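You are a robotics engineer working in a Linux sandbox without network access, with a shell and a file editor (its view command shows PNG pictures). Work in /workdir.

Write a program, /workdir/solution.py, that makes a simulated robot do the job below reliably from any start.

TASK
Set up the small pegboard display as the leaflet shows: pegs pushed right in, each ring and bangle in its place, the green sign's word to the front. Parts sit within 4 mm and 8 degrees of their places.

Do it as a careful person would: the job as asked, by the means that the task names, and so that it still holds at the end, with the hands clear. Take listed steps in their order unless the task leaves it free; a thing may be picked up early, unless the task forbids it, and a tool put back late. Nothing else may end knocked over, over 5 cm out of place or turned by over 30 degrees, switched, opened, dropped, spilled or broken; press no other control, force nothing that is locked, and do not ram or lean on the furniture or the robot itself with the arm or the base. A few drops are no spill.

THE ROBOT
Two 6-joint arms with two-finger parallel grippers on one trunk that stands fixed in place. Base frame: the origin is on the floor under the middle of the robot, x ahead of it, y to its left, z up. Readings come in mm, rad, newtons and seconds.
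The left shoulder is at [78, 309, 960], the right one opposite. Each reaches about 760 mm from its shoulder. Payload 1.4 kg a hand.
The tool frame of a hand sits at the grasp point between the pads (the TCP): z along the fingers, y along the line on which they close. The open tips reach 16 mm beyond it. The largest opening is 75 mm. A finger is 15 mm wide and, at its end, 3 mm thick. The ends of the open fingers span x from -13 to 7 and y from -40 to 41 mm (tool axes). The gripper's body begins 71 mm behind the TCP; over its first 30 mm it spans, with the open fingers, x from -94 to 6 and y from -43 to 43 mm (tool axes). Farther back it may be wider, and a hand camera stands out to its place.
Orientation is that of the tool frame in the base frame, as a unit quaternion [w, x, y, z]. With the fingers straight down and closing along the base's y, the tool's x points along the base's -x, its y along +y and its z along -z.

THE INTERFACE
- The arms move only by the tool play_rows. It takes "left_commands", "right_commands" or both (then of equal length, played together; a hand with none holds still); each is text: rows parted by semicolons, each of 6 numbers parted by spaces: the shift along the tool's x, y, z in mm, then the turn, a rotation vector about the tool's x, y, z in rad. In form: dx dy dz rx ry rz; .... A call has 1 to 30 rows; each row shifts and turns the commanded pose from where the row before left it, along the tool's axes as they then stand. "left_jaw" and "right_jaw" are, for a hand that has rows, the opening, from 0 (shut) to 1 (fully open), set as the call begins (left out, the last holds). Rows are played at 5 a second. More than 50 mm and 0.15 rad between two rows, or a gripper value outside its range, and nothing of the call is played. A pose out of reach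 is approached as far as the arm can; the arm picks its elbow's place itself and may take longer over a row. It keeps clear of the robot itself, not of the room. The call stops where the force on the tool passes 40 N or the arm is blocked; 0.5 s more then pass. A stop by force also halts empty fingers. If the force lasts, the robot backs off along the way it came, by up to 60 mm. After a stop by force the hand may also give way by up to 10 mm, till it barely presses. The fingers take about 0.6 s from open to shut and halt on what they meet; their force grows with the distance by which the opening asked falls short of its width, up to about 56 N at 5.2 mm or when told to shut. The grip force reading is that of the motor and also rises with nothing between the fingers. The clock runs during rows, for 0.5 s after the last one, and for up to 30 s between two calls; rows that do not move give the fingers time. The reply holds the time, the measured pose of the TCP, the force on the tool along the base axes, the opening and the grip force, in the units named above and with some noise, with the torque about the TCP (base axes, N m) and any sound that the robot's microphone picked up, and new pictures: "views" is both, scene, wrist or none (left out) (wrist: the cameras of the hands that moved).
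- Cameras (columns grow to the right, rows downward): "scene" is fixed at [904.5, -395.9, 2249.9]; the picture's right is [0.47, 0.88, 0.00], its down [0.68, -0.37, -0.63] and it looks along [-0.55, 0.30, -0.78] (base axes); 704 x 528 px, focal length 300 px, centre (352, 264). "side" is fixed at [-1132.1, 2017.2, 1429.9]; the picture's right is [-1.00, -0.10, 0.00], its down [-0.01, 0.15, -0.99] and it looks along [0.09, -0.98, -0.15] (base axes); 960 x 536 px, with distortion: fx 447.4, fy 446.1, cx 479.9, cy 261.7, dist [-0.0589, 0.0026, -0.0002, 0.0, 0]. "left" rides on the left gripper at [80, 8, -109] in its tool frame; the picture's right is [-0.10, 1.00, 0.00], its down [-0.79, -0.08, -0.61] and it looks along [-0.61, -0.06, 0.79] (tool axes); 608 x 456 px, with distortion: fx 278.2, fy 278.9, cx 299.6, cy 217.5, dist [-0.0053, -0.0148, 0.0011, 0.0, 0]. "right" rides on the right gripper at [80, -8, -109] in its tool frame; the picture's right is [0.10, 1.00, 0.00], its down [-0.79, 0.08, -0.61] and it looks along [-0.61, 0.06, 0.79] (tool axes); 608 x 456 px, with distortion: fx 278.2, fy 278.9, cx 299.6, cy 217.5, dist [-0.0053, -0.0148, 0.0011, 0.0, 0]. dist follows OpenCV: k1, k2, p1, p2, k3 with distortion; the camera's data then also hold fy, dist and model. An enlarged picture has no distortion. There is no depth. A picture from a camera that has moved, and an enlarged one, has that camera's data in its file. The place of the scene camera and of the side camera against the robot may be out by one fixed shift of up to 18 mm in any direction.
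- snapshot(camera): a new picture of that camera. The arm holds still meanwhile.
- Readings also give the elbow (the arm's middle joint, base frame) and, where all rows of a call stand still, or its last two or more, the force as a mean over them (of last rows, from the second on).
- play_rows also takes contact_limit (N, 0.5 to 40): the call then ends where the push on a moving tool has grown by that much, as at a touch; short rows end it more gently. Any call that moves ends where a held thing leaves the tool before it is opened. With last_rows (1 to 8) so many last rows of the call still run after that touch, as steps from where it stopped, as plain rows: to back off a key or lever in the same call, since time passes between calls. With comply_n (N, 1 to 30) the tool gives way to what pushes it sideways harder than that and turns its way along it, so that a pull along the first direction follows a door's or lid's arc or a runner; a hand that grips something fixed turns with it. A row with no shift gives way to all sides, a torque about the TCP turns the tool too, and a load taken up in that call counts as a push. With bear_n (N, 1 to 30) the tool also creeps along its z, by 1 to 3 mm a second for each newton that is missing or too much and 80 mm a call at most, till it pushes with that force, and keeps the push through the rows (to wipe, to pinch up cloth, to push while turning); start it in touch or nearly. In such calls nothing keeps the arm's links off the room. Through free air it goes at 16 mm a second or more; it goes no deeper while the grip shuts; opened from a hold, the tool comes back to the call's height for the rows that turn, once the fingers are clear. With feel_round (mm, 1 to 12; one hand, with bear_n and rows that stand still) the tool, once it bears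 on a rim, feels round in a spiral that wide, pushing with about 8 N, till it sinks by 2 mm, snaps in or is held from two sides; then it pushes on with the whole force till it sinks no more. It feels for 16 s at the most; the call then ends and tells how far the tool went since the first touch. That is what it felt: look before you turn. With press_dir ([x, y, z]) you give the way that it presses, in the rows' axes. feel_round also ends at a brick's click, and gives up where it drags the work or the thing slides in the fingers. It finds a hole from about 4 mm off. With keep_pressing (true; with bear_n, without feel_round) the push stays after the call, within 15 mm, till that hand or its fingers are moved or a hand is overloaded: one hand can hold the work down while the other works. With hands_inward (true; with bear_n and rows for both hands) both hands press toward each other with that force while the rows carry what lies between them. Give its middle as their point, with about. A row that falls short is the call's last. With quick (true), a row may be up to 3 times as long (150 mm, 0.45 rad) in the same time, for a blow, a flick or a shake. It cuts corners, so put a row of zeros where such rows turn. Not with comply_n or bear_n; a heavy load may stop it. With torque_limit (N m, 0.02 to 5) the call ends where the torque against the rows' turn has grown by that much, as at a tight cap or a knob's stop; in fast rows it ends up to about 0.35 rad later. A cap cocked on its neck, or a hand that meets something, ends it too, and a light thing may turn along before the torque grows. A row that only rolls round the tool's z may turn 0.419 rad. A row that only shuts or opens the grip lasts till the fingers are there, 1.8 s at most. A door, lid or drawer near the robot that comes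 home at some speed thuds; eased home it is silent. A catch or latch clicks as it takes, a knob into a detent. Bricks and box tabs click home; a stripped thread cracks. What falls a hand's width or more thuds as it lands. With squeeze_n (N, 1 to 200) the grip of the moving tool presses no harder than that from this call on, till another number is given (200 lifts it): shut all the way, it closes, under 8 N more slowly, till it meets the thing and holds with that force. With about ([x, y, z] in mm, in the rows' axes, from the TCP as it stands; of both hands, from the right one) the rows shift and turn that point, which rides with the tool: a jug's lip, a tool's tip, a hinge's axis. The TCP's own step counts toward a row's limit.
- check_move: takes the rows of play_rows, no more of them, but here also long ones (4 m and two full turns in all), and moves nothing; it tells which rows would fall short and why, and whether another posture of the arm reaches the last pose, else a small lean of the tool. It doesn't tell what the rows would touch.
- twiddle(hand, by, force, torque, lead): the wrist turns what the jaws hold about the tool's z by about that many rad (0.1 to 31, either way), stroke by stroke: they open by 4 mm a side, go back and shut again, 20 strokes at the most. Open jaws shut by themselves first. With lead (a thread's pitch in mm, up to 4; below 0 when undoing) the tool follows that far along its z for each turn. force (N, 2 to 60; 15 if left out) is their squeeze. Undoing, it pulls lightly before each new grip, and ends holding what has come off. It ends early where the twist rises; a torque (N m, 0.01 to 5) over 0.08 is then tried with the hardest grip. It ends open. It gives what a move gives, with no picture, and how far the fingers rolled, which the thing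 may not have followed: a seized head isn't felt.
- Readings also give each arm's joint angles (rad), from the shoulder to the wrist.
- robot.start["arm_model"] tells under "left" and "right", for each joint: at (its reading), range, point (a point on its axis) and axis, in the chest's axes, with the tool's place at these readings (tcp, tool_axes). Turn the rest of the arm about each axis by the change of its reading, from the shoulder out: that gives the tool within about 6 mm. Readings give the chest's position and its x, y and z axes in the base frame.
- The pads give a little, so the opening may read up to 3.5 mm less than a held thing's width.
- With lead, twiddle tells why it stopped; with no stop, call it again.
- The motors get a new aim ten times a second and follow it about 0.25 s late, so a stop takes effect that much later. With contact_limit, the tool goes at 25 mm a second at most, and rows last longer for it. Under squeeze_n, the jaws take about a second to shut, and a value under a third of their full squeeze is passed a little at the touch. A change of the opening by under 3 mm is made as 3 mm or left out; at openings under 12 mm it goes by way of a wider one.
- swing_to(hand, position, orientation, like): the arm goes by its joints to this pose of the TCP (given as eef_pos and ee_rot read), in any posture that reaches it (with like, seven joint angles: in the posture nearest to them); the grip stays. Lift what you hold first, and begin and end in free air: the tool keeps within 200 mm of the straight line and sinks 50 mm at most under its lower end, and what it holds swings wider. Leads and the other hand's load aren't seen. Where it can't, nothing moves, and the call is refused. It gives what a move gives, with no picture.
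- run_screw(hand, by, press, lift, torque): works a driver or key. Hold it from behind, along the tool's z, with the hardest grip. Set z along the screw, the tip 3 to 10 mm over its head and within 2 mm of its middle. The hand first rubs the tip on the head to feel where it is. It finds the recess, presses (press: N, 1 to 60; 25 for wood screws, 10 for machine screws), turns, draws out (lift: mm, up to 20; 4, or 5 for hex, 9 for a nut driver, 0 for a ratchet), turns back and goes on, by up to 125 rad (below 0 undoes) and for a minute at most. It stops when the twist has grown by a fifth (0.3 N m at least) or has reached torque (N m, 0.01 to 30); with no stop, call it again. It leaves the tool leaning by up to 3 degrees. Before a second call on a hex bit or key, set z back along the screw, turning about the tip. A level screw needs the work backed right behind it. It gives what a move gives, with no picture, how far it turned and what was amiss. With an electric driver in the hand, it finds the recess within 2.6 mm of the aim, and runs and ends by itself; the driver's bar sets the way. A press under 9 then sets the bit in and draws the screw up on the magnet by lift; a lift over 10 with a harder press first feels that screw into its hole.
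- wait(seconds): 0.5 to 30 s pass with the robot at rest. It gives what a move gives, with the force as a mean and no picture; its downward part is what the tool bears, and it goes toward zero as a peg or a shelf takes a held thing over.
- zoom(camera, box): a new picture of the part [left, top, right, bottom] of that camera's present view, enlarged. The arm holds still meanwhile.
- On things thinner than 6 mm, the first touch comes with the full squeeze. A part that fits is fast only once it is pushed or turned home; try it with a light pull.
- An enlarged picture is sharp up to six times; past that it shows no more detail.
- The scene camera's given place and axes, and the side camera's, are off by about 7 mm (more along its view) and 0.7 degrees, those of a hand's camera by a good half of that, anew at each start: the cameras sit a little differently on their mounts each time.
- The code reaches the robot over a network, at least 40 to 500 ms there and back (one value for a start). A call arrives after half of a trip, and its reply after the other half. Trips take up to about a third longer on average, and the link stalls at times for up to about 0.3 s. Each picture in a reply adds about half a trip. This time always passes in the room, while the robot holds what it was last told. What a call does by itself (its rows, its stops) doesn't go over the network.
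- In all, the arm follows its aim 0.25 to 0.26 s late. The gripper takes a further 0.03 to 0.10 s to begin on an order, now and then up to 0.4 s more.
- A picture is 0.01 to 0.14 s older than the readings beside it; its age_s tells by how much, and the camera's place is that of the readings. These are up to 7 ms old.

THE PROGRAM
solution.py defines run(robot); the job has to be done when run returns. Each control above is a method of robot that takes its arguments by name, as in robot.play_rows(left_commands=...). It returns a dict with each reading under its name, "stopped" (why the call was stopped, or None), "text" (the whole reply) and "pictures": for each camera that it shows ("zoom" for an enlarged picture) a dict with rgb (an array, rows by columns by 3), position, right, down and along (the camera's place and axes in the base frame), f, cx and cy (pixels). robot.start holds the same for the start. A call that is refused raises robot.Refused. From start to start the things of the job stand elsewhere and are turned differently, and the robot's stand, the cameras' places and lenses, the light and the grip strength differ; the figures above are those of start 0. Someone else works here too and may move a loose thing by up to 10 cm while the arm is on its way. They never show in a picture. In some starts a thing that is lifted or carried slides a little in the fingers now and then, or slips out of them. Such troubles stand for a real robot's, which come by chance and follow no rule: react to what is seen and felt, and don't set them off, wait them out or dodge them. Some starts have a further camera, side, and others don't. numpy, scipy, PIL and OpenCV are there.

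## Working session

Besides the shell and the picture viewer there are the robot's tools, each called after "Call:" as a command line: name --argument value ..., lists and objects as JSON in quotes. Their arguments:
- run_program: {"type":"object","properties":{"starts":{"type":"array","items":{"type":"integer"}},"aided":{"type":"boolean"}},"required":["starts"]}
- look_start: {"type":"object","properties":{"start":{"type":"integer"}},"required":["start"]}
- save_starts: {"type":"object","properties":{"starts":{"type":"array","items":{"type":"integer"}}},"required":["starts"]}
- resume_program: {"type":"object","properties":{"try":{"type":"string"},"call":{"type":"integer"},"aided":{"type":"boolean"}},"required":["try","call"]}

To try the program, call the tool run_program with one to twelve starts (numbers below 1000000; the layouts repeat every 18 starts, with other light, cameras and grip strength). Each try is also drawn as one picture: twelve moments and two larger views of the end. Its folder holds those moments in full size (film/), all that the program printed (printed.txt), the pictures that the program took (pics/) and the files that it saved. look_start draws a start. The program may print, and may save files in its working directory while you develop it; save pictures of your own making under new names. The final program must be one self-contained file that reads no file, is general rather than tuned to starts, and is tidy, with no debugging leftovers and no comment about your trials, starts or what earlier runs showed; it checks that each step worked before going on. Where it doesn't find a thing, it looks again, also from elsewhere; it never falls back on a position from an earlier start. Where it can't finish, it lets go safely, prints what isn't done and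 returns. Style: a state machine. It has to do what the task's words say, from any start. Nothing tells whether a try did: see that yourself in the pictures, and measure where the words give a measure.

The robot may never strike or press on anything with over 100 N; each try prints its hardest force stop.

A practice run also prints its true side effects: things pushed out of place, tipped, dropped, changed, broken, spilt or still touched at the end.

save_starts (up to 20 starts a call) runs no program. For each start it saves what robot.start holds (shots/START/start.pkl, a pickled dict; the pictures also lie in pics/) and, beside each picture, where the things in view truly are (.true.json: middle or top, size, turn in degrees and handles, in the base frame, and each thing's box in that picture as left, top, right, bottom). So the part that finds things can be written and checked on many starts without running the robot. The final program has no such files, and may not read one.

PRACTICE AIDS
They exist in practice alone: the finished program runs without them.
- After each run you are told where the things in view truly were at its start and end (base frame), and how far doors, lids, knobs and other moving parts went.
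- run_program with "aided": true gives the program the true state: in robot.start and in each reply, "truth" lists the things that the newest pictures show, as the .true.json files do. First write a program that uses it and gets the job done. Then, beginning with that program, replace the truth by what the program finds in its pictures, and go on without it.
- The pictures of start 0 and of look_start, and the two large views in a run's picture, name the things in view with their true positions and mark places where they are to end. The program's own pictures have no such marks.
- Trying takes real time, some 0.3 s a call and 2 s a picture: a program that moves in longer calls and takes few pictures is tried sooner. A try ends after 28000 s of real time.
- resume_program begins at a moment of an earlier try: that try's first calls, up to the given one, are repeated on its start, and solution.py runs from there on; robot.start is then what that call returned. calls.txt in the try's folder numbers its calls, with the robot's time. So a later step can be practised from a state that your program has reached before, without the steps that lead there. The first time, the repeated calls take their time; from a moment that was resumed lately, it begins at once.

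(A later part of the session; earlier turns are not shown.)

```bash
cd /workdir; cat dev/see.py; cat dev/find.py
```

```text
from cal import *
#BEGIN


# ---------------------------------------------------------------- shapes of the parts

def circle(centre, u, v, radius, n):
    """Points and tangents of a circle in the plane of the unit vectors u and v."""
    a = (np.arange(n) + 0.5)[:, None] * 2 * np.pi / n
    return centre + radius * (np.cos(a) * u + np.sin(a) * v), np.cos(a) * v - np.sin(a) * u


class Block:
    """A box about its middle, less some boxes (middle, half size) and bores (middle, axis, radius, half length)."""

    def __init__(self, size, cuts=(), bores=(), spacing=4.0):
        self.half, self.bores = np.array(size) / 2, bores
        self.cuts = [(np.array(c, float), np.array(h, float)) for c, h in cuts]
        points, tangents = [], []
        for middle, half in [(np.zeros(3), self.half)] + self.cuts:
            low, high = np.maximum(middle - half, -self.half), np.minimum(middle + half, self.half)
            for k, (along, u, v) in enumerate(np.roll(np.eye(3), -k, 0) for k in range(3)):
                n = max(3, int((high - low)[k] / spacing))
                line = (low[k] + (high - low)[k] * (np.arange(n) + 0.5) / n)[:, None] * along
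                for corner in (a * u + b * v for a in (low, high) for b in (low, high)):
                    around = sum(self.inside(line + corner + 0.2 * (a * u + b * v)) * 1 for a in (-1, 1) for b in (-1, 1))
                    points.append((line + corner)[around % 2 == 1])
                    tangents.append(np.tile(along, (len(points[-1]), 1)))
        for middle, axis, radius, length in bores:
            along, u, v = np.roll(np.eye(3), -axis, 0)
            for end in (-1, 1):
                if abs(middle[axis] + end * length) >= self.half[axis]:
                    centre = np.array(middle) * (1 - along) + end * along * self.half
                    for found, part in zip((points, tangents), circle(centre, u, v, radius, 12 + int(radius))):
                        found.append(part)
        self.points, self.tangents = np.vstack(points), np.vstack(tangents)

    def inside(self, p):
        solid = np.all(np.abs(p) < self.half, -1)
        for middle, half in self.cuts:
            solid &= np.any(np.abs(p - middle) > half, -1)
        candidates = p[solid]
        kept = np.ones(len(candidates), bool)
        for middle, axis, radius, length in self.bores:
            d = (candidates - middle) ** 2
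            kept &= (d[:, axis] > length ** 2) | (d.sum(1) - d[:, axis] > radius ** 2)
        solid[solid] = kept
        return solid

    def edges(self, eye):
        return self.points, self.tangents, np.ones(len(self.points), bool)


class Turned:
    """A body turned about z, from its outline of (radius, z) with z rising; it may have a bore."""

    def __init__(self, outline, bore=0.0, creases=()):
        self.r, self.z = np.array(outline, float).T
        self.bore, self.half = bore, np.array([self.r.max(), self.r.max(), self.z.max()])
        rims = list(outline) + ([(bore, self.z[0]), (bore, self.z[-1])] if bore else [])
        circles = [circle([0, 0, z], np.eye(3)[0], np.eye(3)[1], r, min(int(4 + 4 * r), 28 + int(r))) for r, z in rims]
        self.points, self.tangents = (np.vstack(part) for part in zip(*circles))
        self.sharp = np.concatenate([[k in creases or k >= len(outline)] * len(c[0]) for k, c in enumerate(circles)])

    def inside(self, p):
        r = np.hypot(p[..., 0], p[..., 1])
        return (r < np.interp(p[..., 2], self.z, self.r, 0, 0)) & (r > self.bore)

    def edges(self, eye):
        z = np.arange(self.z[0] + 0.4, self.z[-1], 1.5)
        r = np.interp(z, self.z, self.r)
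        slope = (np.interp(z + 0.05, self.z, self.r) - r) / 0.05
        c = (r - slope * (z - eye[2])) / max(np.hypot(eye[0], eye[1]), 1e-6)
        z, r, slope, c = (np.tile(v[np.abs(c) < 1], 2) for v in (z, r, slope, c))
        a = np.arctan2(eye[1], eye[0]) + np.arccos(c) * np.repeat([-1, 1], len(c) // 2)
        points = np.c_[r * np.cos(a), r * np.sin(a), z]
        tangents = unit(np.c_[slope * np.cos(a), slope * np.sin(a), np.ones(len(a))])
        return np.vstack([self.points, points]), np.vstack([self.tangents, tangents]), np.r_[self.sharp, z > 1e9]


HOLES = {(row, column): np.array([0.0, 90.0 - 45 * column, 82.5 - 45 * row]) for row in range(4) for column in range(5)}
FOOT = Block((125, 300, 34), [((8.25, 0, 17), (9.4, 130.7, 28))], spacing=5.0)
BOARD = Block((18, 260, 235), bores=[(h, 0, 5.0, 10) for h in HOLES.values()], spacing=4.0)
SHELF = Block((50, 140, 17), [((0, y, -8.5), (30, 7.7, 7)) for y in (-45, 45)],
              [((0, y, 8.5), 2, 15.8, 4) for y in (-36, 36)], 3.0)
SIGN = Block((31.5, 140, 44.6), [((0, 0, -22.3), (9.8, 80, 14))], spacing=3.0)
PEG = Turned([(6.3, -39), (9, -36), (9, -32), (7, -30.2), (7, 21.3), (4.9, 21.5), (4.9, 37.4), (3.6, 38.8)], 0, (0, 1, 2))
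CONE = Turned([(12.5, -24), (13.9, -22.6), (13.9, -13.5), (4.35, 22), (1.2, 24)], 0, (0,))
RING = Turned([(10.6, -4.5), (11.4, -2.2), (11.4, 2.2), (10.6, 4.5)], 9.0, (3, 0))
RINGED = Turned([(12.5, -24), (13.9, -22.6), (13.9, -13.5), (8.8, 5.4), (10.6, 5.5), (11.4, 7.8), (11.4, 12.2), (10.6, 14.5),
                 (9, 14.55), (6.35, 14.6), (4.35, 22), (1.2, 24)], 0, (0, 4, 7, 8))
BANGLE = Turned([(34.45, -8), (36.15, -4.3), (37.25, -1.2), (37.25, 1.2), (36.15, 4.3), (34.45, 8)], 31.65, (0, 5))


# ---------------------------------------------------------------- fitting a shape to pictures

def tint(rgb):
    """Brightness, redness and blueness, as logarithms."""
    r, g, b = np.moveaxis(np.log(np.asarray(rgb, np.float32) + 8), -1, 0)
    return np.stack([(r + g + b) / 3, r - g, b - g], -1)


# Hue and its tolerance in degrees, least and greatest saturation, against the grey of the mat.
COLOURS = {"foot": (-58, 14, 0.36, 0.8), "board": (-60, 22, 0.09, 0.27), "peg": (-51, 9, 0.36, 0.85),
           "pine": (-63, 12, 0.25, 0.7), "shelf": (-39, 12, 0.2, 0.55), "cone": (146, 18, 0.22, 2.0),
           "gold": (-62, 14, 0.15, 0.8), "orange": (-61, 12, 0.55, 3.0), "pink": (22, 16, 0.25, 3.0),
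           "purple": (58, 16, 0.3, 3.0), "teal": (-175, 16, 0.3, 3.0), "green": (-148, 18, 0.15, 2.0)}


def likeness(tints, colour):
    """How well tints match a colour, from 0 to 1; None stands for any colour."""
    if colour is None:
        return np.ones(tints.shape[:-1])
    hue, tolerance, least, most = COLOURS[colour]
    off = wrap(np.arctan2(tints[..., 2], tints[..., 1]) - np.radians(hue)) / np.radians(tolerance)
    saturation = np.maximum(np.hypot(tints[..., 1], tints[..., 2]), 1e-3)
    return 1 / (1 + off ** 4) / (1 + (least / saturation) ** 8) / (1 + (saturation / most) ** 8)


def balance(views):
    """Takes each camera's grey from the mat."""
    grid = ground(220, 700, -350, 250, 6, TABLE)
    for arm in {v.arm for v in views}:
        tints = np.vstack([tint(v.sample(v.rgb, grid))[v.sample(v.open, grid) > 250] for v in views if v.arm is arm])
        bins, counts = np.unique((tints[:, 1:] / 0.04).round(), axis=0, return_counts=True)
        arm.grey = np.median(tints[np.abs(tints[:, 1:] - 0.04 * bins[counts.argmax()]).max(1) < 0.06], 0)


def hidden(eye, points, boxes):
    return np.any([box.hides(eye, points) for box in boxes] + [np.zeros(len(points), bool)], 0)


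def outline(shape, T, view, boxes):
    """Visible edge points of a shape: places, pixels, normals in the picture, and whether they bound the shape."""
    eye = apply(inv(T), view.eye)
    points, tangents, sharp = shape.edges(eye)
    world = apply(T, points)
    pixels = view.project(world)
    keep = np.all((pixels > 3) & (pixels < view.size - 4), 1) & ~hidden(view.eye, world, boxes)
    keep[keep] = view.open[tuple(pixels[keep].astype(int).T[::-1])] > 0
    back = unit(eye - points)
    keep &= np.linalg.norm(np.cross(back, tangents), axis=1) > 0.25
    points, tangents, sharp, back = points[keep], tangents[keep], sharp[keep], back[keep]
    across = unit(np.cross(back, tangents))
    steps = np.geomspace(0.4, 2 * shape.half.max(), 16)[:, None, None]
    front = np.array([shape.inside(points + s * 0.2 * across + steps * back).any(0) for s in (-1, 1)])
    behind = np.array([shape.inside(points + s * 0.2 * across - np.r_[0 * steps[:1], steps] * back).any(0) for s in (-1, 1)])
    body = front | behind
    bound = body[0] != body[1]
    keep = bound | (sharp & ~front.all(0) & body[0])
    across *= np.where(body[1] & bound, -1, 1)[:, None]
    points, across, tangents = points[keep], across[keep], tangents[keep]
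    pixels = view.project(apply(T, points))
    along = unit(view.project(apply(T, points + 0.1 * tangents)) - pixels)
    normals = along[:, ::-1] * [1, -1]
    normals *= np.sign((normals * (view.project(apply(T, points + 0.1 * across)) - pixels)).sum(1))[:, None]
    return points, pixels, normals, bound[keep]


def edge_candidates(view, colour, pixels, normals, bound, reach):
    """The edges on each normal within the reach: offsets (px), strengths, and how well they suit the colour."""
    step = max(0.7, reach / 28)
    s = np.arange(-int(reach / step) - 4, int(reach / step) + 5) * step
    image = view.blurred(step * 0.7)
    lines = 0
    for side in (-1.2 * step, 0, 1.2 * step):
        at = ((pixels + side * normals[:, ::-1] * [1, -1])[:, None] + s[:, None] * normals[:, None]).astype(np.float32)
        lines = lines + cv2.remap(image, at[..., 0], at[..., 1], cv2.INTER_LINEAR, borderMode=cv2.BORDER_REPLICATE) / 3
    change = np.linalg.norm(lines[:, 2:] - lines[:, :-2], axis=-1)
    like = np.maximum(likeness(tint(lines) - view.arm.grey, colour), 0.7 * (colour == "board") * (lines.min(-1) > 215))
    peak, before, after = change[:, 3:-3], change[:, 2:-4], change[:, 4:-2]
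    offsets = s[4:-4] + step * 0.5 * (before - after) / np.minimum(before + after - 2 * peak, -1e-6) * (peak >= before) * (peak > after)
    inner, outer = np.maximum(like[:, :-8], like[:, 2:-6]), like[:, 8:]
    if colour == "cone":
        # The glossy cone mirrors the room along its outline and shows its own colour only farther in.
        deep = (0.6 * pixels + 0.4 * pixels.mean(0))[None].astype(np.float32)
        deep = tint(cv2.remap(image, deep[..., 0], deep[..., 1], cv2.INTER_LINEAR)) - view.arm.grey
        inner = np.maximum(inner, 0.8 * np.percentile(likeness(deep, colour), 75))
    belongs = np.where(bound[:, None], 0.3 * inner + 0.7 * np.clip(inner - outer, 0, 1), 0.6 * np.maximum(inner, outer))
    contrast = peak / (lines[:, 4:-4].mean(-1) + 40)
    return offsets, contrast ** 2 / (contrast ** 2 + 0.07 ** 2) * (peak >= before) * (peak > after), belongs + 0.03


class Fit:
    """A fitted pose, how many points of its outline were in view, and the shares of them that the pictures bear out:
    by an edge of the thing's colour (support), and by any edge at all."""

    def __init__(self, T, seen, support, edges):
        self.pose, self.seen, self.support, self.edges = T, seen, support, edges
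        self.merit = 0.4 * support + 0.6 * edges


def fit(shape, colour, start, views, freedom, reach=6.0, boxes=(), frame=None, blind=False):
    """Moves a shape from its starting pose until its edges lie on those of the pictures; a blind fit takes any edge.

    freedom: standard deviations (mm, degrees) of the pose along and about the axes of the frame.
    A seventh unknown lets the whole outline swell or shrink, as bright parts of a picture spill over dark ones."""
    frame = start if frame is None else frame
    prior = np.diag(1 / np.r_[freedom[:3], np.radians(freedom[3:]), 0.4] ** 2)
    axes, T, total = frame[:3, :3], start, np.zeros(6)
    for search in (reach, reach / 2, min(reach / 4, 1.5), 0.0):
        pivot = apply(T @ inv(start), frame[:3, 3])
        rows, candidates = [], []
        for view in views:
            points, pixels, normals, bound = outline(shape, T, view, boxes)
            if len(points) < 5:
                continue
            world = apply(T, points)
            slope = np.stack([((view.project(world + 0.1 * a) - pixels) * normals).sum(1) / 0.1 for a in np.eye(3)], 1)
            scale = np.median(np.linalg.norm(slope, axis=1))
            grain = max(0.8, 0.14 * scale)
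            wide = max(search * scale, 4 * grain)
            offsets, edge, belongs = edge_candidates(view, colour, pixels, normals, bound, wide)
            plain, suited = edge * np.where(bound, 0.33, 0.6)[:, None], edge * belongs
            best = np.argsort(-(plain if blind else suited + 0.01 * edge), 1)[:, :5]
            rows.append(np.c_[slope @ axes, np.cross(world - pivot, slope) @ axes, bound] / grain)
            candidates.append([np.take_along_axis(values, best, 1) for values in (offsets / grain, plain, suited)]
                              + [np.full((len(points), 1), wide / grain)])
        if not rows:
            return Fit(start, 0, 0.0, 0.0)
        J = np.vstack(rows)
        offsets, plain, suited, wide = (np.vstack(part) for part in zip(*candidates))
        step = np.zeros(7)
        for narrow in np.geomspace(0.5, 0.18, 10):
            sigma = np.maximum(wide * narrow, 0.9)
            weight = (plain if blind else suited) * np.exp(-0.5 * ((offsets - (J @ step)[:, None]) / sigma) ** 2)
            share = weight / (weight.sum(1, keepdims=True) + 0.12)
            w = share.sum(1) / sigma[:, 0] ** 2 / 4
            aim = (share * offsets).sum(1) / (share.sum(1) + 1e-9)
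            step = np.linalg.solve(J.T @ (J * w[:, None]) + prior, J.T @ (w * aim) - prior @ np.r_[total, 0])
        total += step[:6]
        T = pose(rot(axes @ step[3:6]), pivot + axes @ step[:3]) @ pose(p=-pivot) @ T
    near = np.abs(offsets - (J @ step)[:, None]) < 2
    return Fit(T, len(J), *(float(np.mean((strength * near).max(1) > 0.2)) for strength in (suited, plain)))


def careful_fit(shape, colour, start, views, freedom, reach, boxes, frame, variants):
    """A fit that, unless it is beyond doubt, is weighed against blind ones and against those from varied poses."""
    def fitted(T, search, blind=False):
        return fit(shape, colour, T, views, freedom, search, boxes, T @ inv(start) @ frame, blind)

    def worth(f):
        moves = np.linalg.norm(f.pose[:3, 3] - start[:3, 3])
        return f.merit + 0.03 * (f is first) - 0.03 * min(moves / reach, 2) - (f.seen < 0.6 * first.seen)

    first = fitted(start, reach)
    if first.merit > 0.93 or not first.seen:
        return first
    rivals = [first, fitted(start, 2.0, True), fitted(first.pose, 1.0, True), fitted(start, reach, True)]
    best = max(rivals, key=worth)
    if best.merit < 0.93:
        rivals += [fitted(T, 4.0, first.support < 0.6) for T in variants(best.pose)]
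    return max(rivals, key=worth)
from see import *
#BEGIN


# ---------------------------------------------------------------- finding the parts

FLAT = np.eye(4)
# Shape, colour, period of the turn about the vertical in degrees, and the ways it may lie: (orientation, height).
KINDS = {"foot": (FOOT, "foot", 180, [(FLAT, 17.0)]),
         "board": (BOARD, "board", 180, [(FLAT, 125.0)]),
         "shelf": (SHELF, "shelf", 180, [(FLAT, 8.5)]),
         "sign": (SIGN, "green", 180, [(FLAT, 22.3)]),
         "peg": (PEG, "peg", 360, [(turn("y", 90), 19.0)]),
         "cone": (CONE, "cone", 0, [(FLAT, 24.0)]),
         "ring": (RING, "gold", 0, [(FLAT, 4.5)])}
KINDS.update({colour: (BANGLE, colour, 0, [(FLAT, 8.0)]) for colour in ("orange", "teal", "pink", "purple")})
COUNTS = {"peg": 6, "cone": 2, "ring": 2}
BENCH = (160, 860, -480, 520)
CELL = 2.0


def votes(picture, grid, views, boxes=(), steep=2):
    """Mean, over the views that see them, of a picture's values at the points of a grid."""
    total, weights = 0.0, 0.0
    for view in views:
        weight = (view.sample(view.open, grid) > 250) * np.abs(unit(grid - view.eye)[..., 2]) ** steep
        if len(boxes):
            weight[weight > 0] *= ~hidden(view.eye, grid[weight > 0], boxes)
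        if weight.any():
            total, weights = total + weight * view.sample(picture(view), grid), weights + weight
    return (total / (weights + 0.012 * len(views)) + 0 * grid[..., 0]).astype(np.float32)


def coloured(colour):
    return lambda view: likeness(tint(view.blurred(0.5)) - view.arm.grey, colour).astype(np.float32)


def holed(view):
    """Dark spots on the board's colour."""
    image = view.blurred(1.0)
    closed = cv2.morphologyEx(image, cv2.MORPH_CLOSE, np.ones((17, 17), np.uint8))
    around = cv2.erode(likeness(tint(closed) - view.arm.grey, "board"), np.ones((9, 9), np.uint8))
    return (np.clip((tint(closed) - tint(image))[..., 0] / 0.3, 0, 1) * around).astype(np.float32)


def stencil(shape, T):
    """Weights that score a shape's outline from above: positive on it, negative round it."""
    n = int((np.linalg.norm(shape.half) + 10) / CELL)
    grid = ground(-n * CELL, n * CELL + 1, -n * CELL, n * CELL + 1, CELL, 0)
    body = np.any([shape.inside(apply(inv(T), grid + z * UP)) for z in (-0.7 * shape.half.min(), 0, 3)], 0)
    away = cv2.distanceTransform(np.uint8(~body), cv2.DIST_L2, 3) * CELL
    rim = (away > 2.5) & (away < 9)
    return (body / body.sum() - rim / rim.sum()).astype(np.float32)


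def peaks(scores, poses, grid, count, half):
    """The best poses by a stack of score maps, one map for each orientation."""
    best, which, found = scores.max(0), scores.argmax(0), []
    for _ in range(count):
        at = np.unravel_index(best.argmax(), best.shape)
        found.append((float(best[at]), moved(poses[which[at]], grid[at] * [1, 1, 0])))
        best[Box(found[-1][1], half).distance(grid + found[-1][1][2, 3] * UP) < 12] = -1
    return found


def guesses(kind, views, area, count, boxes=()):
    """Rough poses of things of a kind within an area of the bench, with their scores."""
    shape, colour, period, ways = KINDS[kind]
    grid = ground(*area, CELL, 0)
    scores, poses = [], []
    for way, height in ways:
        turns = [shift(z=TABLE + height) @ turn("z", yaw) @ way for yaw in np.arange(-period / 2, period / 2 + 1e-6, 4)]
        if kind == "board":
            heights = {hole[2] for hole in HOLES.values()}
            maps = [votes(holed, grid + (TABLE + height + z) * UP, views, boxes, 0) for z in heights]
            vote = sum(cv2.GaussianBlur(cv2.dilate(m, np.ones((3, 3))), (0, 0), 2) for m in maps) / len(maps)
            for T in turns:
                steps = [(T[:3, :3] @ HOLES[0, column])[:2] / CELL for column in range(5)]
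                scores.append(sum(np.roll(vote, step.round().astype(int), (0, 1)) for step in steps) / 5)
        else:
            level = TABLE + height + {"foot": 12, "sign": 16, "cone": -18}.get(kind, 1)
            vote = votes(coloured(colour), grid + level * UP, views, boxes)
            scores += [cv2.filter2D(vote, -1, stencil(shape, pose(T[:3, :3])), borderType=cv2.BORDER_CONSTANT) for T in turns]
        poses += turns
    taken = np.any([box.distance(grid + (TABLE + 12) * UP) < 6 + shape.half.min() for box in boxes], 0)
    return peaks(np.array(scores) - taken, poses, grid, count, shape.half)


def resting_play(kind, T, reach, level=True):
    """How freely a thing on the bench may shift and turn in a fit, and the frame for that."""
    lift, lean = (1.0, 0.5) if level else (8.0, 2.0)
    if kind == "board":
        return [reach, reach, max(lift, 2), lean, 5.0, 5.0], T
    return [reach, reach, lift, lean, lean, 5.0], pose(p=T[:3, 3])


def refine(kind, T, views, boxes=(), reach=6.0, level=True):
    """Fits a thing that lies on the bench, from a rough pose."""
    play, frame = resting_play(kind, T, reach, level)
    return fit(*KINDS[kind][:2], T, views, play, reach, boxes, frame)


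def find(kind, views, area=BENCH, count=1, boxes=(), level=True):
    """Fits of the things of a kind that the views show in an area, the most trustworthy first."""
    shape, fits = KINDS[kind][0], []
    for score, T in guesses(kind, views, area, count + 6, boxes):
        if score < 0.2 or len(fits) > count + 1 - sum(f.support > 0.8 for f in fits) // count:
            break
        starts = [T]
        if kind in ("foot", "peg"):
            starts.append(moved(turn("z", 180) @ pose(T[:3, :3]), T[:3, 3]))
        if kind in ("sign", "shelf"):
            starts += [T @ shift(y=y) for y in (-10, 10)]
        if kind == "board":
            T = T @ shift(x=9 * np.sign(sum(T[:3, 0] @ (T[:3, 3] - v.eye) for v in views)))
            starts = [T @ shift(y=y) @ turn("y", lean) for y in (-45, 0, 45) for lean in (-3, 3)]
        best = max((refine(kind, S, views, boxes, 6.0 if level else 10.0, level) for S in starts), key=lambda f: f.support)
        best.score = score
        if not level or abs(best.pose[2, 3] - T[2, 3]) < 6:
            fits.append(best)
    fits.sort(key=lambda f: -f.support - f.score)
    return [f for n, f in enumerate(fits)
            if all(np.linalg.norm(f.pose[:3, 3] - g.pose[:3, 3]) > shape.half.min() + 8 for g in fits[:n])]


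def reframe(M, views):
    """Moves the whole calibrated frame."""
    for arm in {v.arm for v in views}:
        arm.base = M @ arm.base
    for view in views:
        view.place()


def lettering(T, side, views, boxes):
    """Contrast of the print on one face of the sign; an unseen face gets a value between blank and printed."""
    y, z = np.meshgrid(np.arange(-58.0, 59), np.arange(-9.0, 13))
    face = apply(T, np.stack([0 * y + side * SIGN.half[0], y, z], -1))
    total, weights = 0.027 * 0.005, 0.005
    for view in views:
        back = view.eye - face.mean((0, 1))
        detail = side * (back @ T[:3, 0]) / (back @ back) * view.f[0]
        seen = (view.sample(view.open, face) > 250) & ~hidden(view.eye, face.reshape(-1, 3), boxes).reshape(y.shape)
        if detail > 0.1 and seen.mean() > 0.6:
            light = tint(view.sample(view.rgb, face))[..., 0]
            marks = cv2.GaussianBlur(light - cv2.blur(light, (15, 1)), (0, 0), 1.3)
            total, weights = total + detail ** 2 * marks[seen].std(), weights + detail ** 2
    return total / weights


def level_by(things):
    """The move of the frame that puts fitted things (kind, pose) at their heights over a level bench."""
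    points = np.array([T[:3, 3] for _, T in things])
    middle = points.mean(0)
    rows = np.c_[np.ones(len(points)), points[:, 1] - middle[1], middle[0] - points[:, 0]]
    short = TABLE + np.array([KINDS[kind][3][0][1] for kind, _ in things]) - points[:, 2]
    rise, *tilt = least_squares(lambda x: rows @ x - short, np.zeros(3), loss="cauchy", f_scale=0.7).x
    return pose(rot(np.r_[tilt, 0]), middle + rise * UP) @ pose(p=-middle)


def inventory(views):
    """Levels the calibrated frame and finds the kit: a list of (kind, pose)."""
    feet = find("foot", views, level=False)
    if not feet:
        return []
    F = feet[0].pose
    reframe(shift(*F[:2, 3], TABLE + 17) @ turn("z", yaw_of(F)) @ inv(F), views)
    things, boxes = [], []
    for kind in KINDS:
        for found in find(kind, views, BENCH, COUNTS.get(kind, 1), boxes)[:COUNTS.get(kind, 1)]:
            if found.support > 0.45:
                things.append((kind, found.pose))
                boxes += [Box(found.pose, KINDS[kind][0].half)] * (kind in ("foot", "board"))

    def refined(level):
        return [(kind, refine(kind, T, views, boxes * (kind not in ("foot", "board")), 3.0, level).pose) for kind, T in things]

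    M = level_by([thing for thing in refined(False) if thing[0] != "board"])
    reframe(M, views)
    things, boxes = [(kind, M @ T) for kind, T in things], [Box(M @ box.pose, box.half) for box in boxes]
    return [(kind, faced(T, views, boxes) if kind == "sign" else T) for kind, T in refined(True)]


def faced(T, views, boxes):
    """The pose of the sign, turned so that its word is on the front face."""
    return T @ turn("z", 180) if lettering(T, 1, views, boxes) > lettering(T, -1, views, boxes) else T


def matted(view):
    tints = tint(view.blurred(1.0)) - view.arm.grey
    return np.float32((np.hypot(tints[..., 1], tints[..., 2]) < 0.075) & (tints[..., 0] < 0.22))
```

```bash
cd /workdir; cat tmp/dry.py tmp/ow.py tmp/build.py tmp/pv.py tmp/ed.py tmp/full.sh tmp/res.sh; cat dev/dbg.py
```

```text
"dry run: ideal fake robot, perfect perception"
from ow import *
import job,act,core,traceback
from job import *
def send(s,commands,**o):
    COUNT[0]+=1
    commands=np.clip(commands,LOW+.004,HIGH-.004)
    s.rows(commands); q=commands[-1]; before=s.read
    r=q-s.bias-s.effort(q)/STIFFNESS; d=r-s.read; s.read=s.read+np.sign(d)*np.maximum(np.abs(d)-BAND,0)
    s.way=np.clip(s.way+(s.read-before)/.003,-1,1)
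    if 'jaw' in o: s.gap=o['jaw']
    return True
COUNT=[0,0]
Arm.send=send
class Pic:
    def corrected(s,by): return s
def pic(arm,points=None): COUNT[1]+=1; return Pic()
for m in(job,act): m.picture=pic; m.sight=lambda *a,**k:True
def holds(arm,grip): arm.gap=grip.width; return True
job.holds=act.holds=holds
job.seat_peg=lambda bench,arm,peg,place: move(arm,place()@shift(z=-3)@inv(peg.local))
class J(Job):
    def __init__(s,L):
        s.bench,s.arms,_=world(L); s.steps=leaflet(s.bench)
        s.step = s.goal = s.like = s.meeting = s.viewer = s.trouble = s.missing = None
        s.course, s.aside, s.prepared, s.slides,s.inspected,s.troubles = None, None, False, 0,False,Counter()
        s.exits={a:[] for a in s.arms}; s.log=[]
        for a in s.arms: a.read=a.to_read(parked(a)); a.command=forward(a.stand,a.read)
    def enter(s,state):
        t=time.time()
        try: n=getattr(s,state.name.lower())()
        except Trouble as e:
            s.log.append('TROUBLE %s %s: %s @%s'%(state.name,s.step and s.step.thing.kind,e,[f.name for f in traceback.extract_tb(e.__traceback__)][1:])); pickle.dump((s.__dict__,state),open('dry%d.pkl'%L,'wb'))
            if s.step is None: return None
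            th=s.step.thing
            if s.aside is not None or state in(State.PREPARE,State.SLIDE): return None
            for a in s.arms: unload(a); s.exits[a]=[]; a.read=a.to_read(parked(a)); a.command=forward(a.stand,a.read)
            th.put(s.step.place,s.step.host); s.step.done=True; return State.CHOOSE
        th=s.step.thing if s.step else None
        if state is State.PICK and th.holder: s.log.append('| %s%s:%s%d'%('~' if s.aside is not None else '',th.kind,th.holder.name[0],GRIPS[th.family].index(th.grip)))
        if state is State.HAND_OVER: s.log.append('>')
        if state is State.SLIDE: s.log.append('slide%s'%spot_of(s.bench.foot.pose).round().tolist())
        if state is State.PLACE and not s.goal.final: s.log.append('rest%s'%th.pose[:2,3].round().astype(int).tolist())
        if time.time()-t>8: s.log.append('(%s %.0fs)'%(state.name,time.time()-t))
        if len(s.log)>150: return None
        return n
for L in map(int,sys.argv[1:]):
    t0=time.time(); COUNT[:]=0,0; j=J(L)
    try: j.run(State.PREPARE)
    except Exception: traceback.print_exc()
    print('L%d'%L,' '.join(j.log).replace('TROUBLE','\n   TROUBLE'),COUNT,'%.0fs'%(time.time()-t0),flush=True)
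"offline world"
from tr import *
from plan import *
def world(L):
    b,A,E=pickle.load(open('/workdir/tmp/w%d.pkl'%L,'rb'))
    for a in A: a.postures=easy_postures(a); a.read=park(a); a.way=np.zeros(6)
    for t in b.things: t.shape=KINDS[t.kind][0]
    return b,A,None
Arm.routes=0; Arm.synchronous=True
import re,sys
head='''"""Sets up the pegboard display as the leaflet shows.

Both hand cameras first survey the bench. From these pictures the program finds the arms' true kinematics and all
parts of the kit. A state machine then takes the parts through the leaflet's steps. Each part is looked at before it
is taken, in the hand, over its place and after it has been let go; what is amiss is searched for or done again.
"""
from collections import Counter
from contextlib import suppress
from enum import Enum, auto

'''
parts=[open('/workdir/dev/core.py').read().rstrip()+'\n']
for m in ('cal','see','find','plan','act','job'):
    parts.append(open('/workdir/dev/%s.py'%m).read().split('#BEGIN\n',1)[1].rstrip()+'\n')
open(sys.argv[1] if len(sys.argv)>1 else '/workdir/solution.py','w').write(head+''.join(parts))
"plan view of a bench"
from ow import *
COL=dict(foot=(60,120,180),board=(200,200,200),shelf=(80,100,200),sign=(60,160,60),peg=(40,140,220),cone=(220,140,60),ring=(0,220,255),orange=(0,140,255),teal=(160,160,0),pink=(200,120,255),purple=(200,40,140))
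S=0.42
def px(p): return np.int32(np.round(np.stack([(520-np.asarray(p)[...,1])*S,(860-np.asarray(p)[...,0])*S],-1)))
def poly(im,s,c,t=-1):
    pts=apply(s.pose,np.array([(a,b,d) for a in(-1,1) for b in(-1,1) for d in(-1,1)])*s.half)
    if isinstance(s,Can) and abs(s.pose[2,2])>.9: cv2.circle(im,tuple(px(s.pose[:3,3]).tolist()),int(s.half[0]*S),c,t)
    elif t<0: cv2.fillConvexPoly(im,cv2.convexHull(px(pts)),c)
    else: cv2.polylines(im,[cv2.convexHull(px(pts))],True,c,t)
def planview(b,label='',feet=()):
    im=np.full((int(700*S),int(1020*S),3),255,np.uint8)
    y,x=np.mgrid[:im.shape[0],:im.shape[1]]; P=np.stack([860-y/S,520-x/S,0*x+TABLE+1.],-1)
    im[b.clutter[0].distance(P)<0]=(170,170,170)
    poly(im,b.rack,(0,0,0),1); poly(im,b.cradle,(0,0,0),1)
    for t in b.things:
        for s in t.solids(): poly(im,s,COL[t.kind])
    F=b.foot.pose; cv2.line(im,tuple(px(apply(F,[8,-130,0])).tolist()),tuple(px(apply(F,[8,130,0])).tolist()),(0,0,0),2)
    cv2.circle(im,tuple(px(apply(F,[-45,0,0])).tolist()),2,(0,0,0),-1)
    for F in feet: poly(im,Box(F,FOOT.half),(0,0,255),1)
    for x in(400,500,600,700): cv2.line(im,tuple(px([x,520]).tolist()),tuple(px([x,495]).tolist()),(0,0,0),1)
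    cv2.putText(im,label,(5,im.shape[0]-6),0,.5,(0,0,0)); im[:,-1]=0; im[-1]=0
    return im
if __name__=='__main__':
    ims=[]
    for L in range(18):
        b,A,V=world(L); ims.append(planview(b,'L%d'%L))
        pickle.dump((b,A),open('b%d.pkl'%L,'wb')) if 0 else None
    sheet(ims,4,'m.png')
def sub(f,*pairs):
    p='/workdir/dev/'+f; s=open(p).read()
    for a,b in zip(pairs[::2],pairs[1::2]):
        assert s.count(a)==1,(s.count(a),a)
        s=s.replace(a,b)
    open(p,'w').write(s)
def cut(f,a,b,new):
    p='/workdir/dev/'+f; s=open(p).read(); i=s.index(a); j=s.index(b,i+1) if b else len(s)
    open(p,'w').write(s[:i]+new+s[j:])
#!/bin/bash
# usage: full.sh 'stop expression'
cat > /workdir/solution.py <<EOT
import sys; sys.path.insert(0,'/workdir/dev')
from dbg import *
def run(robot):
    begin(robot,lambda j,s: $1)
EOT
#!/bin/bash
# usage: res.sh folder call 'stop expression' ['before statement']
cat > /workdir/solution.py <<EOT
import sys; sys.path.insert(0,'/workdir/dev')
from dbg import *
def before(j):
    ${4:-pass}
def run(robot):
    resume(robot,'$1',$2,lambda j,s: $3,before)
EOT
"development only: logs, marks and resumes"
import os; os.environ["OMP_NUM_THREADS"]=os.environ["OPENBLAS_NUM_THREADS"]="1"
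import sys,os,time,pickle,traceback,json,glob; sys.path.insert(0,'/workdir/tmp')
import core,see,find,plan,act,job
from job import *
from rec import Rec
cv2.setNumThreads(1)
G=type('G',(),dict(E=None,robot=None,job=None,t0=time.time(),pic=0,stop=None,fits=[]))
SAVE_SIGHTS=True
NAME={'foot':'display foot','board':'small pegboard','shelf':'ring shelf','peg':'display peg','cone':'ring cone','ring':'wide band ring','bangle':'resin bangle','sign':'header sign'}
def _lost(s,thing): Trouble.__init__(s,'the %s is not where it was'%getattr(thing,'kind','?')); s.thing=thing
Lost.__init__=_lost
def P(*a):
    with open('log.txt','a') as f: print('[%d]'%G.robot.n,*a,file=f)
def truth_of(thing,T=None):
    T=thing.pose if T is None else T
    c=[t for t in (G.robot.truth or []) if t['name']==NAME[thing.family] and 'centre' in t]
    if not c or G.E is None: return None
    p=apply(G.E,T[:3,3]); t=min(c,key=lambda t:np.linalg.norm(p-t['centre']))
    return t,p-t['centre']
def align(bench):
    src=[];dst=[]; G.E=np.eye(4)
    f=truth_of(bench.foot)
    if f is None: G.E=None; return
    G.E=pose(p=-f[1])
    for it in range(3):
        src=[];dst=[]
        for th in bench.things:
            r=truth_of(th)
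            if r is not None and np.linalg.norm(r[1])<(16,6,3)[it] and th.kind!='board': src.append(th.pose[:3,3]); dst.append(r[0]['centre'])
        if len(src)<3: return
        src=np.array(src);dst=np.array(dst); a=src-src.mean(0); b=dst-dst.mean(0)
        R=turn('z',np.degrees(np.arctan2((a[:,0]*b[:,1]-a[:,1]*b[:,0]).sum(),(a[:,:2]*b[:,:2]).sum())))
        G.E=pose(p=dst.mean(0)*[1,1,0])@R@pose(p=-src.mean(0)*[1,1,0])
    P('aligned',len(src),np.abs(apply(G.E,src)-dst).max(0))
_fit=see.careful_fit
def fit_(*a,**k):
    f=_fit(*a,**k); G.fits=G.fits[-8:]+[(f,a[:8])]; return f
act.careful_fit=fit_
_sight=act.sight
def sight_(bench,thing,views,*a,**k):
    T0=thing.pose; G.fits=[]; ok=_sight(bench,thing,views,*a,**k); f,args=min(G.fits,key=lambda x:np.abs(x[0].pose-thing.pose).sum()); r=truth_of(thing,f.pose); v=views[-1]
    fr=thing.holder.pose if thing.holder else np.eye(4)
    d=fr[:3,:3].T@(f.pose[:3,3]-T0[:3,3]); w=np.degrees(fr[:3,:3].T@log(f.pose[:3,:3]@T0[:3,:3].T))
    P('  sight',thing.kind,'held' if thing.holder else '','' if ok else 'FAILED','sup %.2f/%.2f n %d'%(f.support,f.edges,f.seen),'d',d.round(1),w.round(1),'' if r is None else 'err %s'%r[1].round(1))
    if not hasattr(v,'im'): v.im=v.rgb[...,::-1].copy(); v.no=G.robot.n
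    p,px,n,b=outline(args[0],f.pose,v,args[6] if len(args)>6 else ())
    for u in px: cv2.circle(v.im,(int(u[0]*8),int(u[1]*8)),8,(0,0,255) if thing.holder else (0,255,0),-1,cv2.LINE_AA,3)
    cv2.imwrite('s%04d.jpg'%v.no,v.im)
    if SAVE_SIGHTS:
        import copy,types
        w=copy.copy(v); w.arm=types.SimpleNamespace(grey=v.arm.grey,name=v.arm.name); w.blurs={}; del w.im
        w.rgb=cv2.imencode('.png',v.rgb,[cv2.IMWRITE_PNG_COMPRESSION,1])[1]; w.open=cv2.imencode('.png',v.open)[1]
        os.makedirs('sights',exist_ok=True)
        pickle.dump(dict(view=w,kind=thing.kind,args=args[:3]+(None,)+args[4:],pose=f.pose,held=bool(thing.holder),truth=r and r[0],E=G.E),open('sights/%d_%s.pkl'%(v.no,thing.kind),'wb'))
    return ok
act.sight=job.sight=sight_
_sunk=act.sunk
def sunk_(peg,view,place):
    r=_sunk(peg,view,place); P('  sunk %.1f'%r,apply(inv(place),apply(peg.pose,(0,0,38.8)))-[0,0,21.5],'tilt',np.degrees(inv(place)[:2,:3]@peg.pose[:3,2]).round(1)); return r
act.sunk=sunk_
_settle=Arm.settle
def settle_(s,*a,**k):
    n=G.robot.n; r=_settle(s,*a,**k); P('  settle %.2f in %d'%(r,G.robot.n-n)); return r
Arm.settle=settle_
_take=Arm.take
def take_(s,r):
    x=[l for l in r['text'].split('\n') if l.strip() and not l.startswith(('clock','left_','right_','chest','head','truth')) and 'joints allow' not in l]
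    if r['stopped'] or x: P('  !',s.name,r['stopped'],' '.join(x)[:300])
    return _take(s,r)
Arm.take=take_
_grip=Arm.grip
def grip_(s,gap,*a,**k):
    _grip(s,gap,*a,**k)
    if gap==0: P('  grip',s.name,s.gap)
Arm.grip=grip_
def statics(j): return (j.bench.clutter+[a.postures for a in j.arms]) if j.bench else []
def mark(j,state):
    if j.bench is None: return
    st=statics(j)
    if not os.path.exists('static.pkl'): pickle.dump((st,G.robot.start),open('static.pkl','wb'))
    class Pk(pickle.Pickler):
        def persistent_id(s,o):
            if o is G.robot: return 'robot'
            for k,x in enumerate(st):
                if o is x: return k
    for a in j.arms: a.reply=None
    os.makedirs('marks',exist_ok=True)
    f='marks/%d.pkl'%G.robot.n
    if not os.path.exists(f): Pk(open(f,'wb')).dump((j,state,G.E))
def unmark(folder,call,robot=None):
    st,start=pickle.load(open(folder+'/static.pkl','rb'))
    class U(pickle.Unpickler):
        def persistent_load(s,o): return robot if o=='robot' else st[o]
    j,state,E=U(open('%s/marks/%d.pkl'%(folder,call),'rb')).load()
    for t in j.bench.things: t.shape=KINDS[t.kind][0]
    return j,state,E,start
_enter=Job.enter
def enter_(j,state):
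    mark(j,state); t=time.process_time()
    if G.stop and G.stop(j,state): return None
    P(state.name,j.step.thing.kind if j.step else '','%.0fs'%(time.time()-G.t0))
    n=_enter(j,state)
    if n is State.RECOVER: P('  TROUBLE',j.trouble,[f.name for f in traceback.extract_tb(j.trouble.__traceback__)][1:]); j.trouble.__traceback__=None
    if state is State.SURVEY and j.bench: align(j.bench); P('foot',spot_of(j.bench.foot.pose))
    th=j.step.thing if j.step else None
    if state is State.INSPECT: P('  inspect',' '.join('%s %.1f/%.0f'%(s.thing.kind,*s.misfit()) for s in j.steps if s.placed))
    if state is State.PICK and th.holder: P('  by',th.holder.name,[g.pose.round(3).tolist() for g in GRIPS[th.family]].index(th.grip.pose.round(3).tolist()))
    if state is State.CHECK: P('  misfit %.1f mm %.1f deg'%j.step.misfit(),(inv(j.step.host.pose)@th.pose-j.step.local)[:3,3])
    if state is State.SLIDE: P('  foot',spot_of(j.bench.foot.pose),'goal',j.course[-1])
    return n
Job.enter=enter_
def begin(robot,stop=None):
    G.robot=Rec(robot); G.stop=stop; G.job=Job(G.robot)
    try: G.job.run()
    finally: G.robot.save()
def resume(robot,folder,call,stop=None,before=None):
    G.robot=Rec(robot); G.stop=stop
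    G.job,state,G.E,G.robot.start=unmark('/workdir/runs/'+folder,call,G.robot); G.robot.n=call
    if before: state=before(G.job) or state
    try: G.job.run(state)
    finally: G.robot.save()
```

```bash
cd /workdir/tmp; export OMP_NUM_THREADS=1 OPENBLAS_NUM_THREADS=1; python pv.py; cat tr.py | head -40; cat why.py
```

```text
"offline: truth of a layout, merged from all sources; surveys aligned to the truth"
import sys,json,glob,os; sys.path.insert(0,'/workdir/dev')
from ld import *
from tmpx import *
SH['header sign']=(SIGN,turn('z',90))
def truth(L):
    out=[]
    src=[json.load(open(f))['things'] for f in sorted(glob.glob('/workdir/shots/%d/pics/*.true.json'%L))]
    D=pickle.load(open('/workdir/sv/%d/survey.pkl'%L,'rb'))
    src=[D['start'].get('truth') or []]+[v.get('truth') or [] for v in D['V']]+src
    for s in src:
        for t in s:
            if t['name'] in SH and 'centre' in t and not any(o['name']==t['name'] and np.linalg.norm(np.array(o['centre'])-t['centre'])<15 for o in out): out.append(t)
    return out
def aligned(L):
    A,V,D,P,N=load('/workdir/sv/%d'%L); tt=truth(L); f='/workdir/tmp/al%d.pkl'%L
    b0=A['left'].base.copy()
    if not os.path.exists(f):
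        class R: truth=[t for t in tt if t['name']!='header sign']
        align(R,A,V); M=A['left'].base@inv(b0); pickle.dump(M,open(f,'wb'))
    else:
        M=pickle.load(open(f,'rb'))
        for a in A.values(): a.base=M@a.base
        for v in V: v.place()
    return A,V,tt,apply(M,P),M
if __name__=='__main__':
    for L in map(int,sys.argv[1:]):
        t=time.time(); A,V,tt,P,M=aligned(L)
        print(L,len(tt),apply(M,[500,0,750])-[500,0,750],np.degrees(log(M[:3,:3])),[(t['centre'],t['yaw'],t['size']) for t in tt if t['name']=='header sign'],round(time.time()-t))
"why is a station infeasible for a grip"
from lg import *
np.set_printoptions(precision=2,suppress=True,linewidth=200)
def why(arm,grip,station,solids,top=3):
    tools=station.poses@grip.pose; stops=station.stops(tools); q=arm.solve(stops); room=arm.room(q)
    free=arm.clearances(q,solids,grip.opening,np.zeros((0,4)))
    jump=np.abs(q-q[0]).max((0,2))
    score=np.minimum(room.min(0)*50,free.min((0,2)))
    for k in np.argsort(-score)[:top]:
        i=np.unravel_index(free[:,k].argmin(),free[:,k].shape)
        s=solids[i[1]-3] if i[1]>2 else None
        print('  like',k,'room',room[:,k],'free',free[:,k].min(1),'jump %.2f'%jump[k],'worst',i[1],'' if s is None else (type(s).__name__,getattr(s,'half',None),s.pose[:3,3] if hasattr(s,'pose') else ''))
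if __name__=='__main__':
    j,state,E,m=at(sys.argv[1],int(sys.argv[2])); print(state,m,spot_of(j.bench.foot.pose))
    th=j.step.thing; plan=j.transfer()
    if th.holder:
        arm=th.holder; g=Grip(inv(th.local),th.grip.opening,th.grip.width)
        print('measured'); why(arm,g,plan.goal,plan.later)
        print('nominal'); why(arm,th.grip,plan.goal,plan.later)
        print(plan.placing(arm,[g]).min(),plan.placing(arm,[th.grip]).min(),plan.handing(arm,g)[0],plan.handing(arm,th.grip)[0])
    else:
        st,grips=source(j.bench,th)
        for arm in j.arms:
            for n,g in enumerate(grips):
                print(arm.name,n,end=''); why(arm,g,st,plan.solids,1)
```

View /workdir/tmp/m.png

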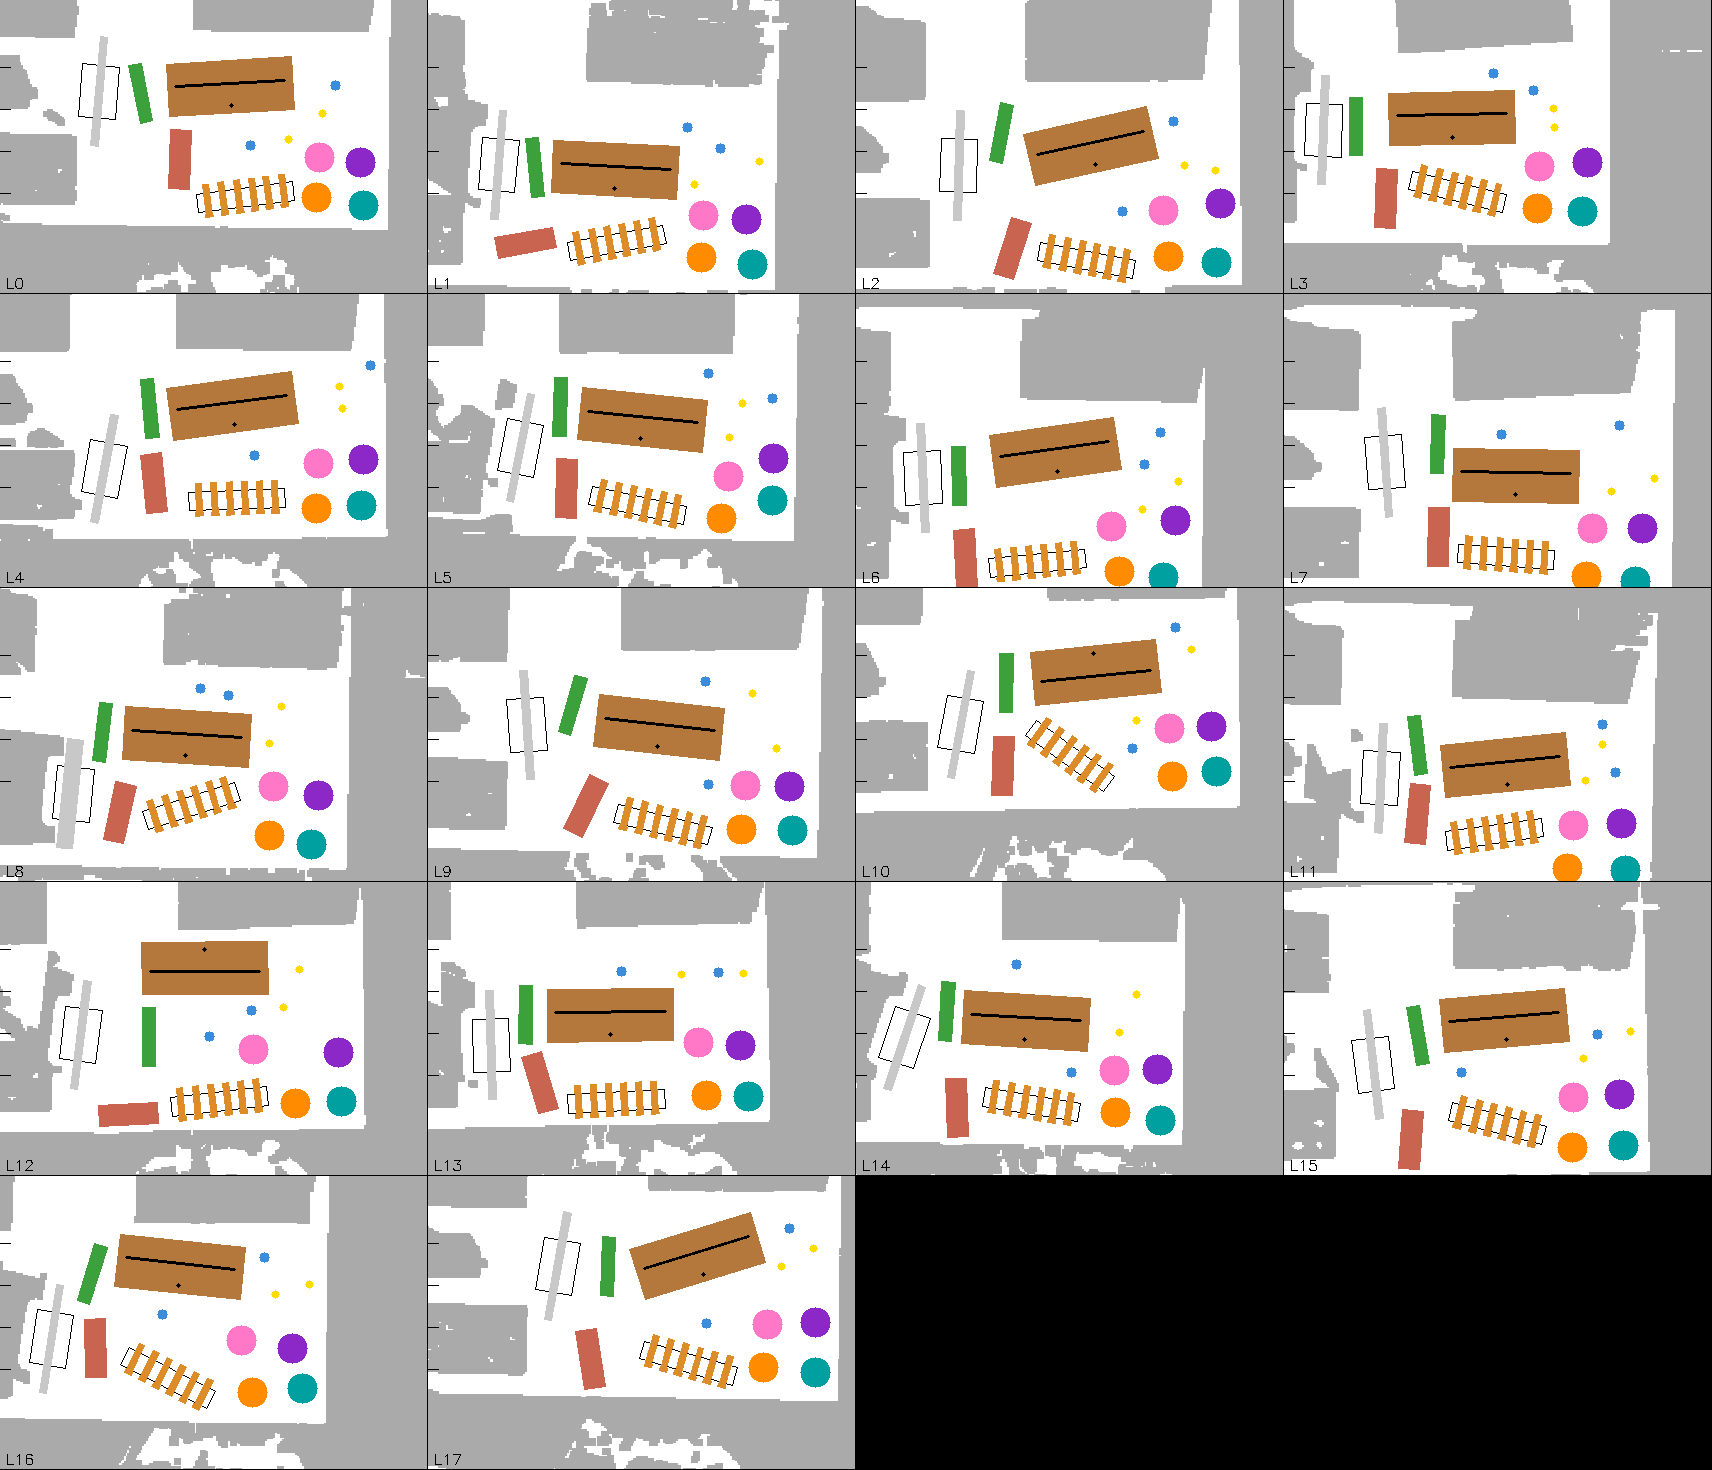

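```bash
cd /workdir/tmp; export OMP_NUM_THREADS=1 OPENBLAS_NUM_THREADS=1; (python dry.py 5 15 7 > d1.txt 2>&1 &  python dry.py 16 17 12 > d2.txt 2>&1; wait); cut -c1-900 d1.txt d2.txt
```

```text
L5 slide[524.0, 10.0, 16.0] | board:l2 | peg:r3 > | peg:r2 > | peg:r4 > | peg:l4 > | peg:l3 > | peg:r4 > | shelf:l10 > | ring:r3 | cone:r6 rest[328, 170] | cone:l2 | ring:r5 | cone:r7 rest[342, 184] | cone:l1 | orange:r6 | teal:r0 | pink:r0 | purple:r0 | sign:l4 [494, 199] 74s
L15 slide[526.0, 25.0, 12.0] | board:l2 | peg:l2 > | peg:r2 > | peg:r2 > | peg:l2 > | peg:r2 > | peg:r3 > | shelf:l5 > | ring:r4 | cone:l2 | ring:r3 | cone:r6 rest[244, 142] | cone:l0 | orange:r2 | teal:r0 | pink:l3 | purple:l4 | sign:l24 [475, 193] 66s
L7 | ~cone:r6 rest[496, -250] (PREPARE 10s) slide[483.0, -45.0, 8.0] | board:l2 | peg:r2 > | peg:r2 > | peg:r2 > | peg:l2 > | peg:r2 > | peg:r2 > | shelf:r6 > | ring:r3 | cone:r6 rest[258, 156] | cone:l2 | ring:r3 | cone:r2 | orange:r0 | teal:r0 | pink:l3 | purple:r2 (PICK 8s) rest[342, -208] | purple:l3 | sign:l4 [512, 205] 102s
L16 (PREPARE 11s) | ~cone:l6 (PICK 9s) rest[342, 226] (PREPARE 11s) slide[588.0, 92.0, 28.0] 
   TROUBLE PICK peg: no hand can take the peg @['pick'] [30, 9] 40s
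L17 | ~shelf:l2 rest[426, 198] | ~sign:l3 rest[370, 72] slide[556.0, -1.0, 32.0] | ~cone:r9 rest[594, -390] | board:l2 | peg:r2 > | peg:r2 > | peg:r4 > | peg:r5 > | peg:r3 > | peg:r2 > | shelf:l6 > | ring:r4 | cone:r2 | ring:r5 | cone:r6 rest[440, 156] | cone:l1 | orange:r5 | teal:r0 | pink:r0 | purple:r0 | sign:l4 [535, 211] 90s
L12 (PREPARE 17s) | ~sign:l3 rest[412, -180] (PREPARE 16s) | ~cone:l6 rest[384, 254] (PREPARE 16s) | ~cone:r6 rest[370, 156] (PREPARE 15s) slide[572.0, 103.0, -141.0] (PREPARE 17s) 
   TROUBLE SLIDE board: the left arm does not reach @['slide', 'withdraw', 'move', 'line'] [89, 23] 106s
```

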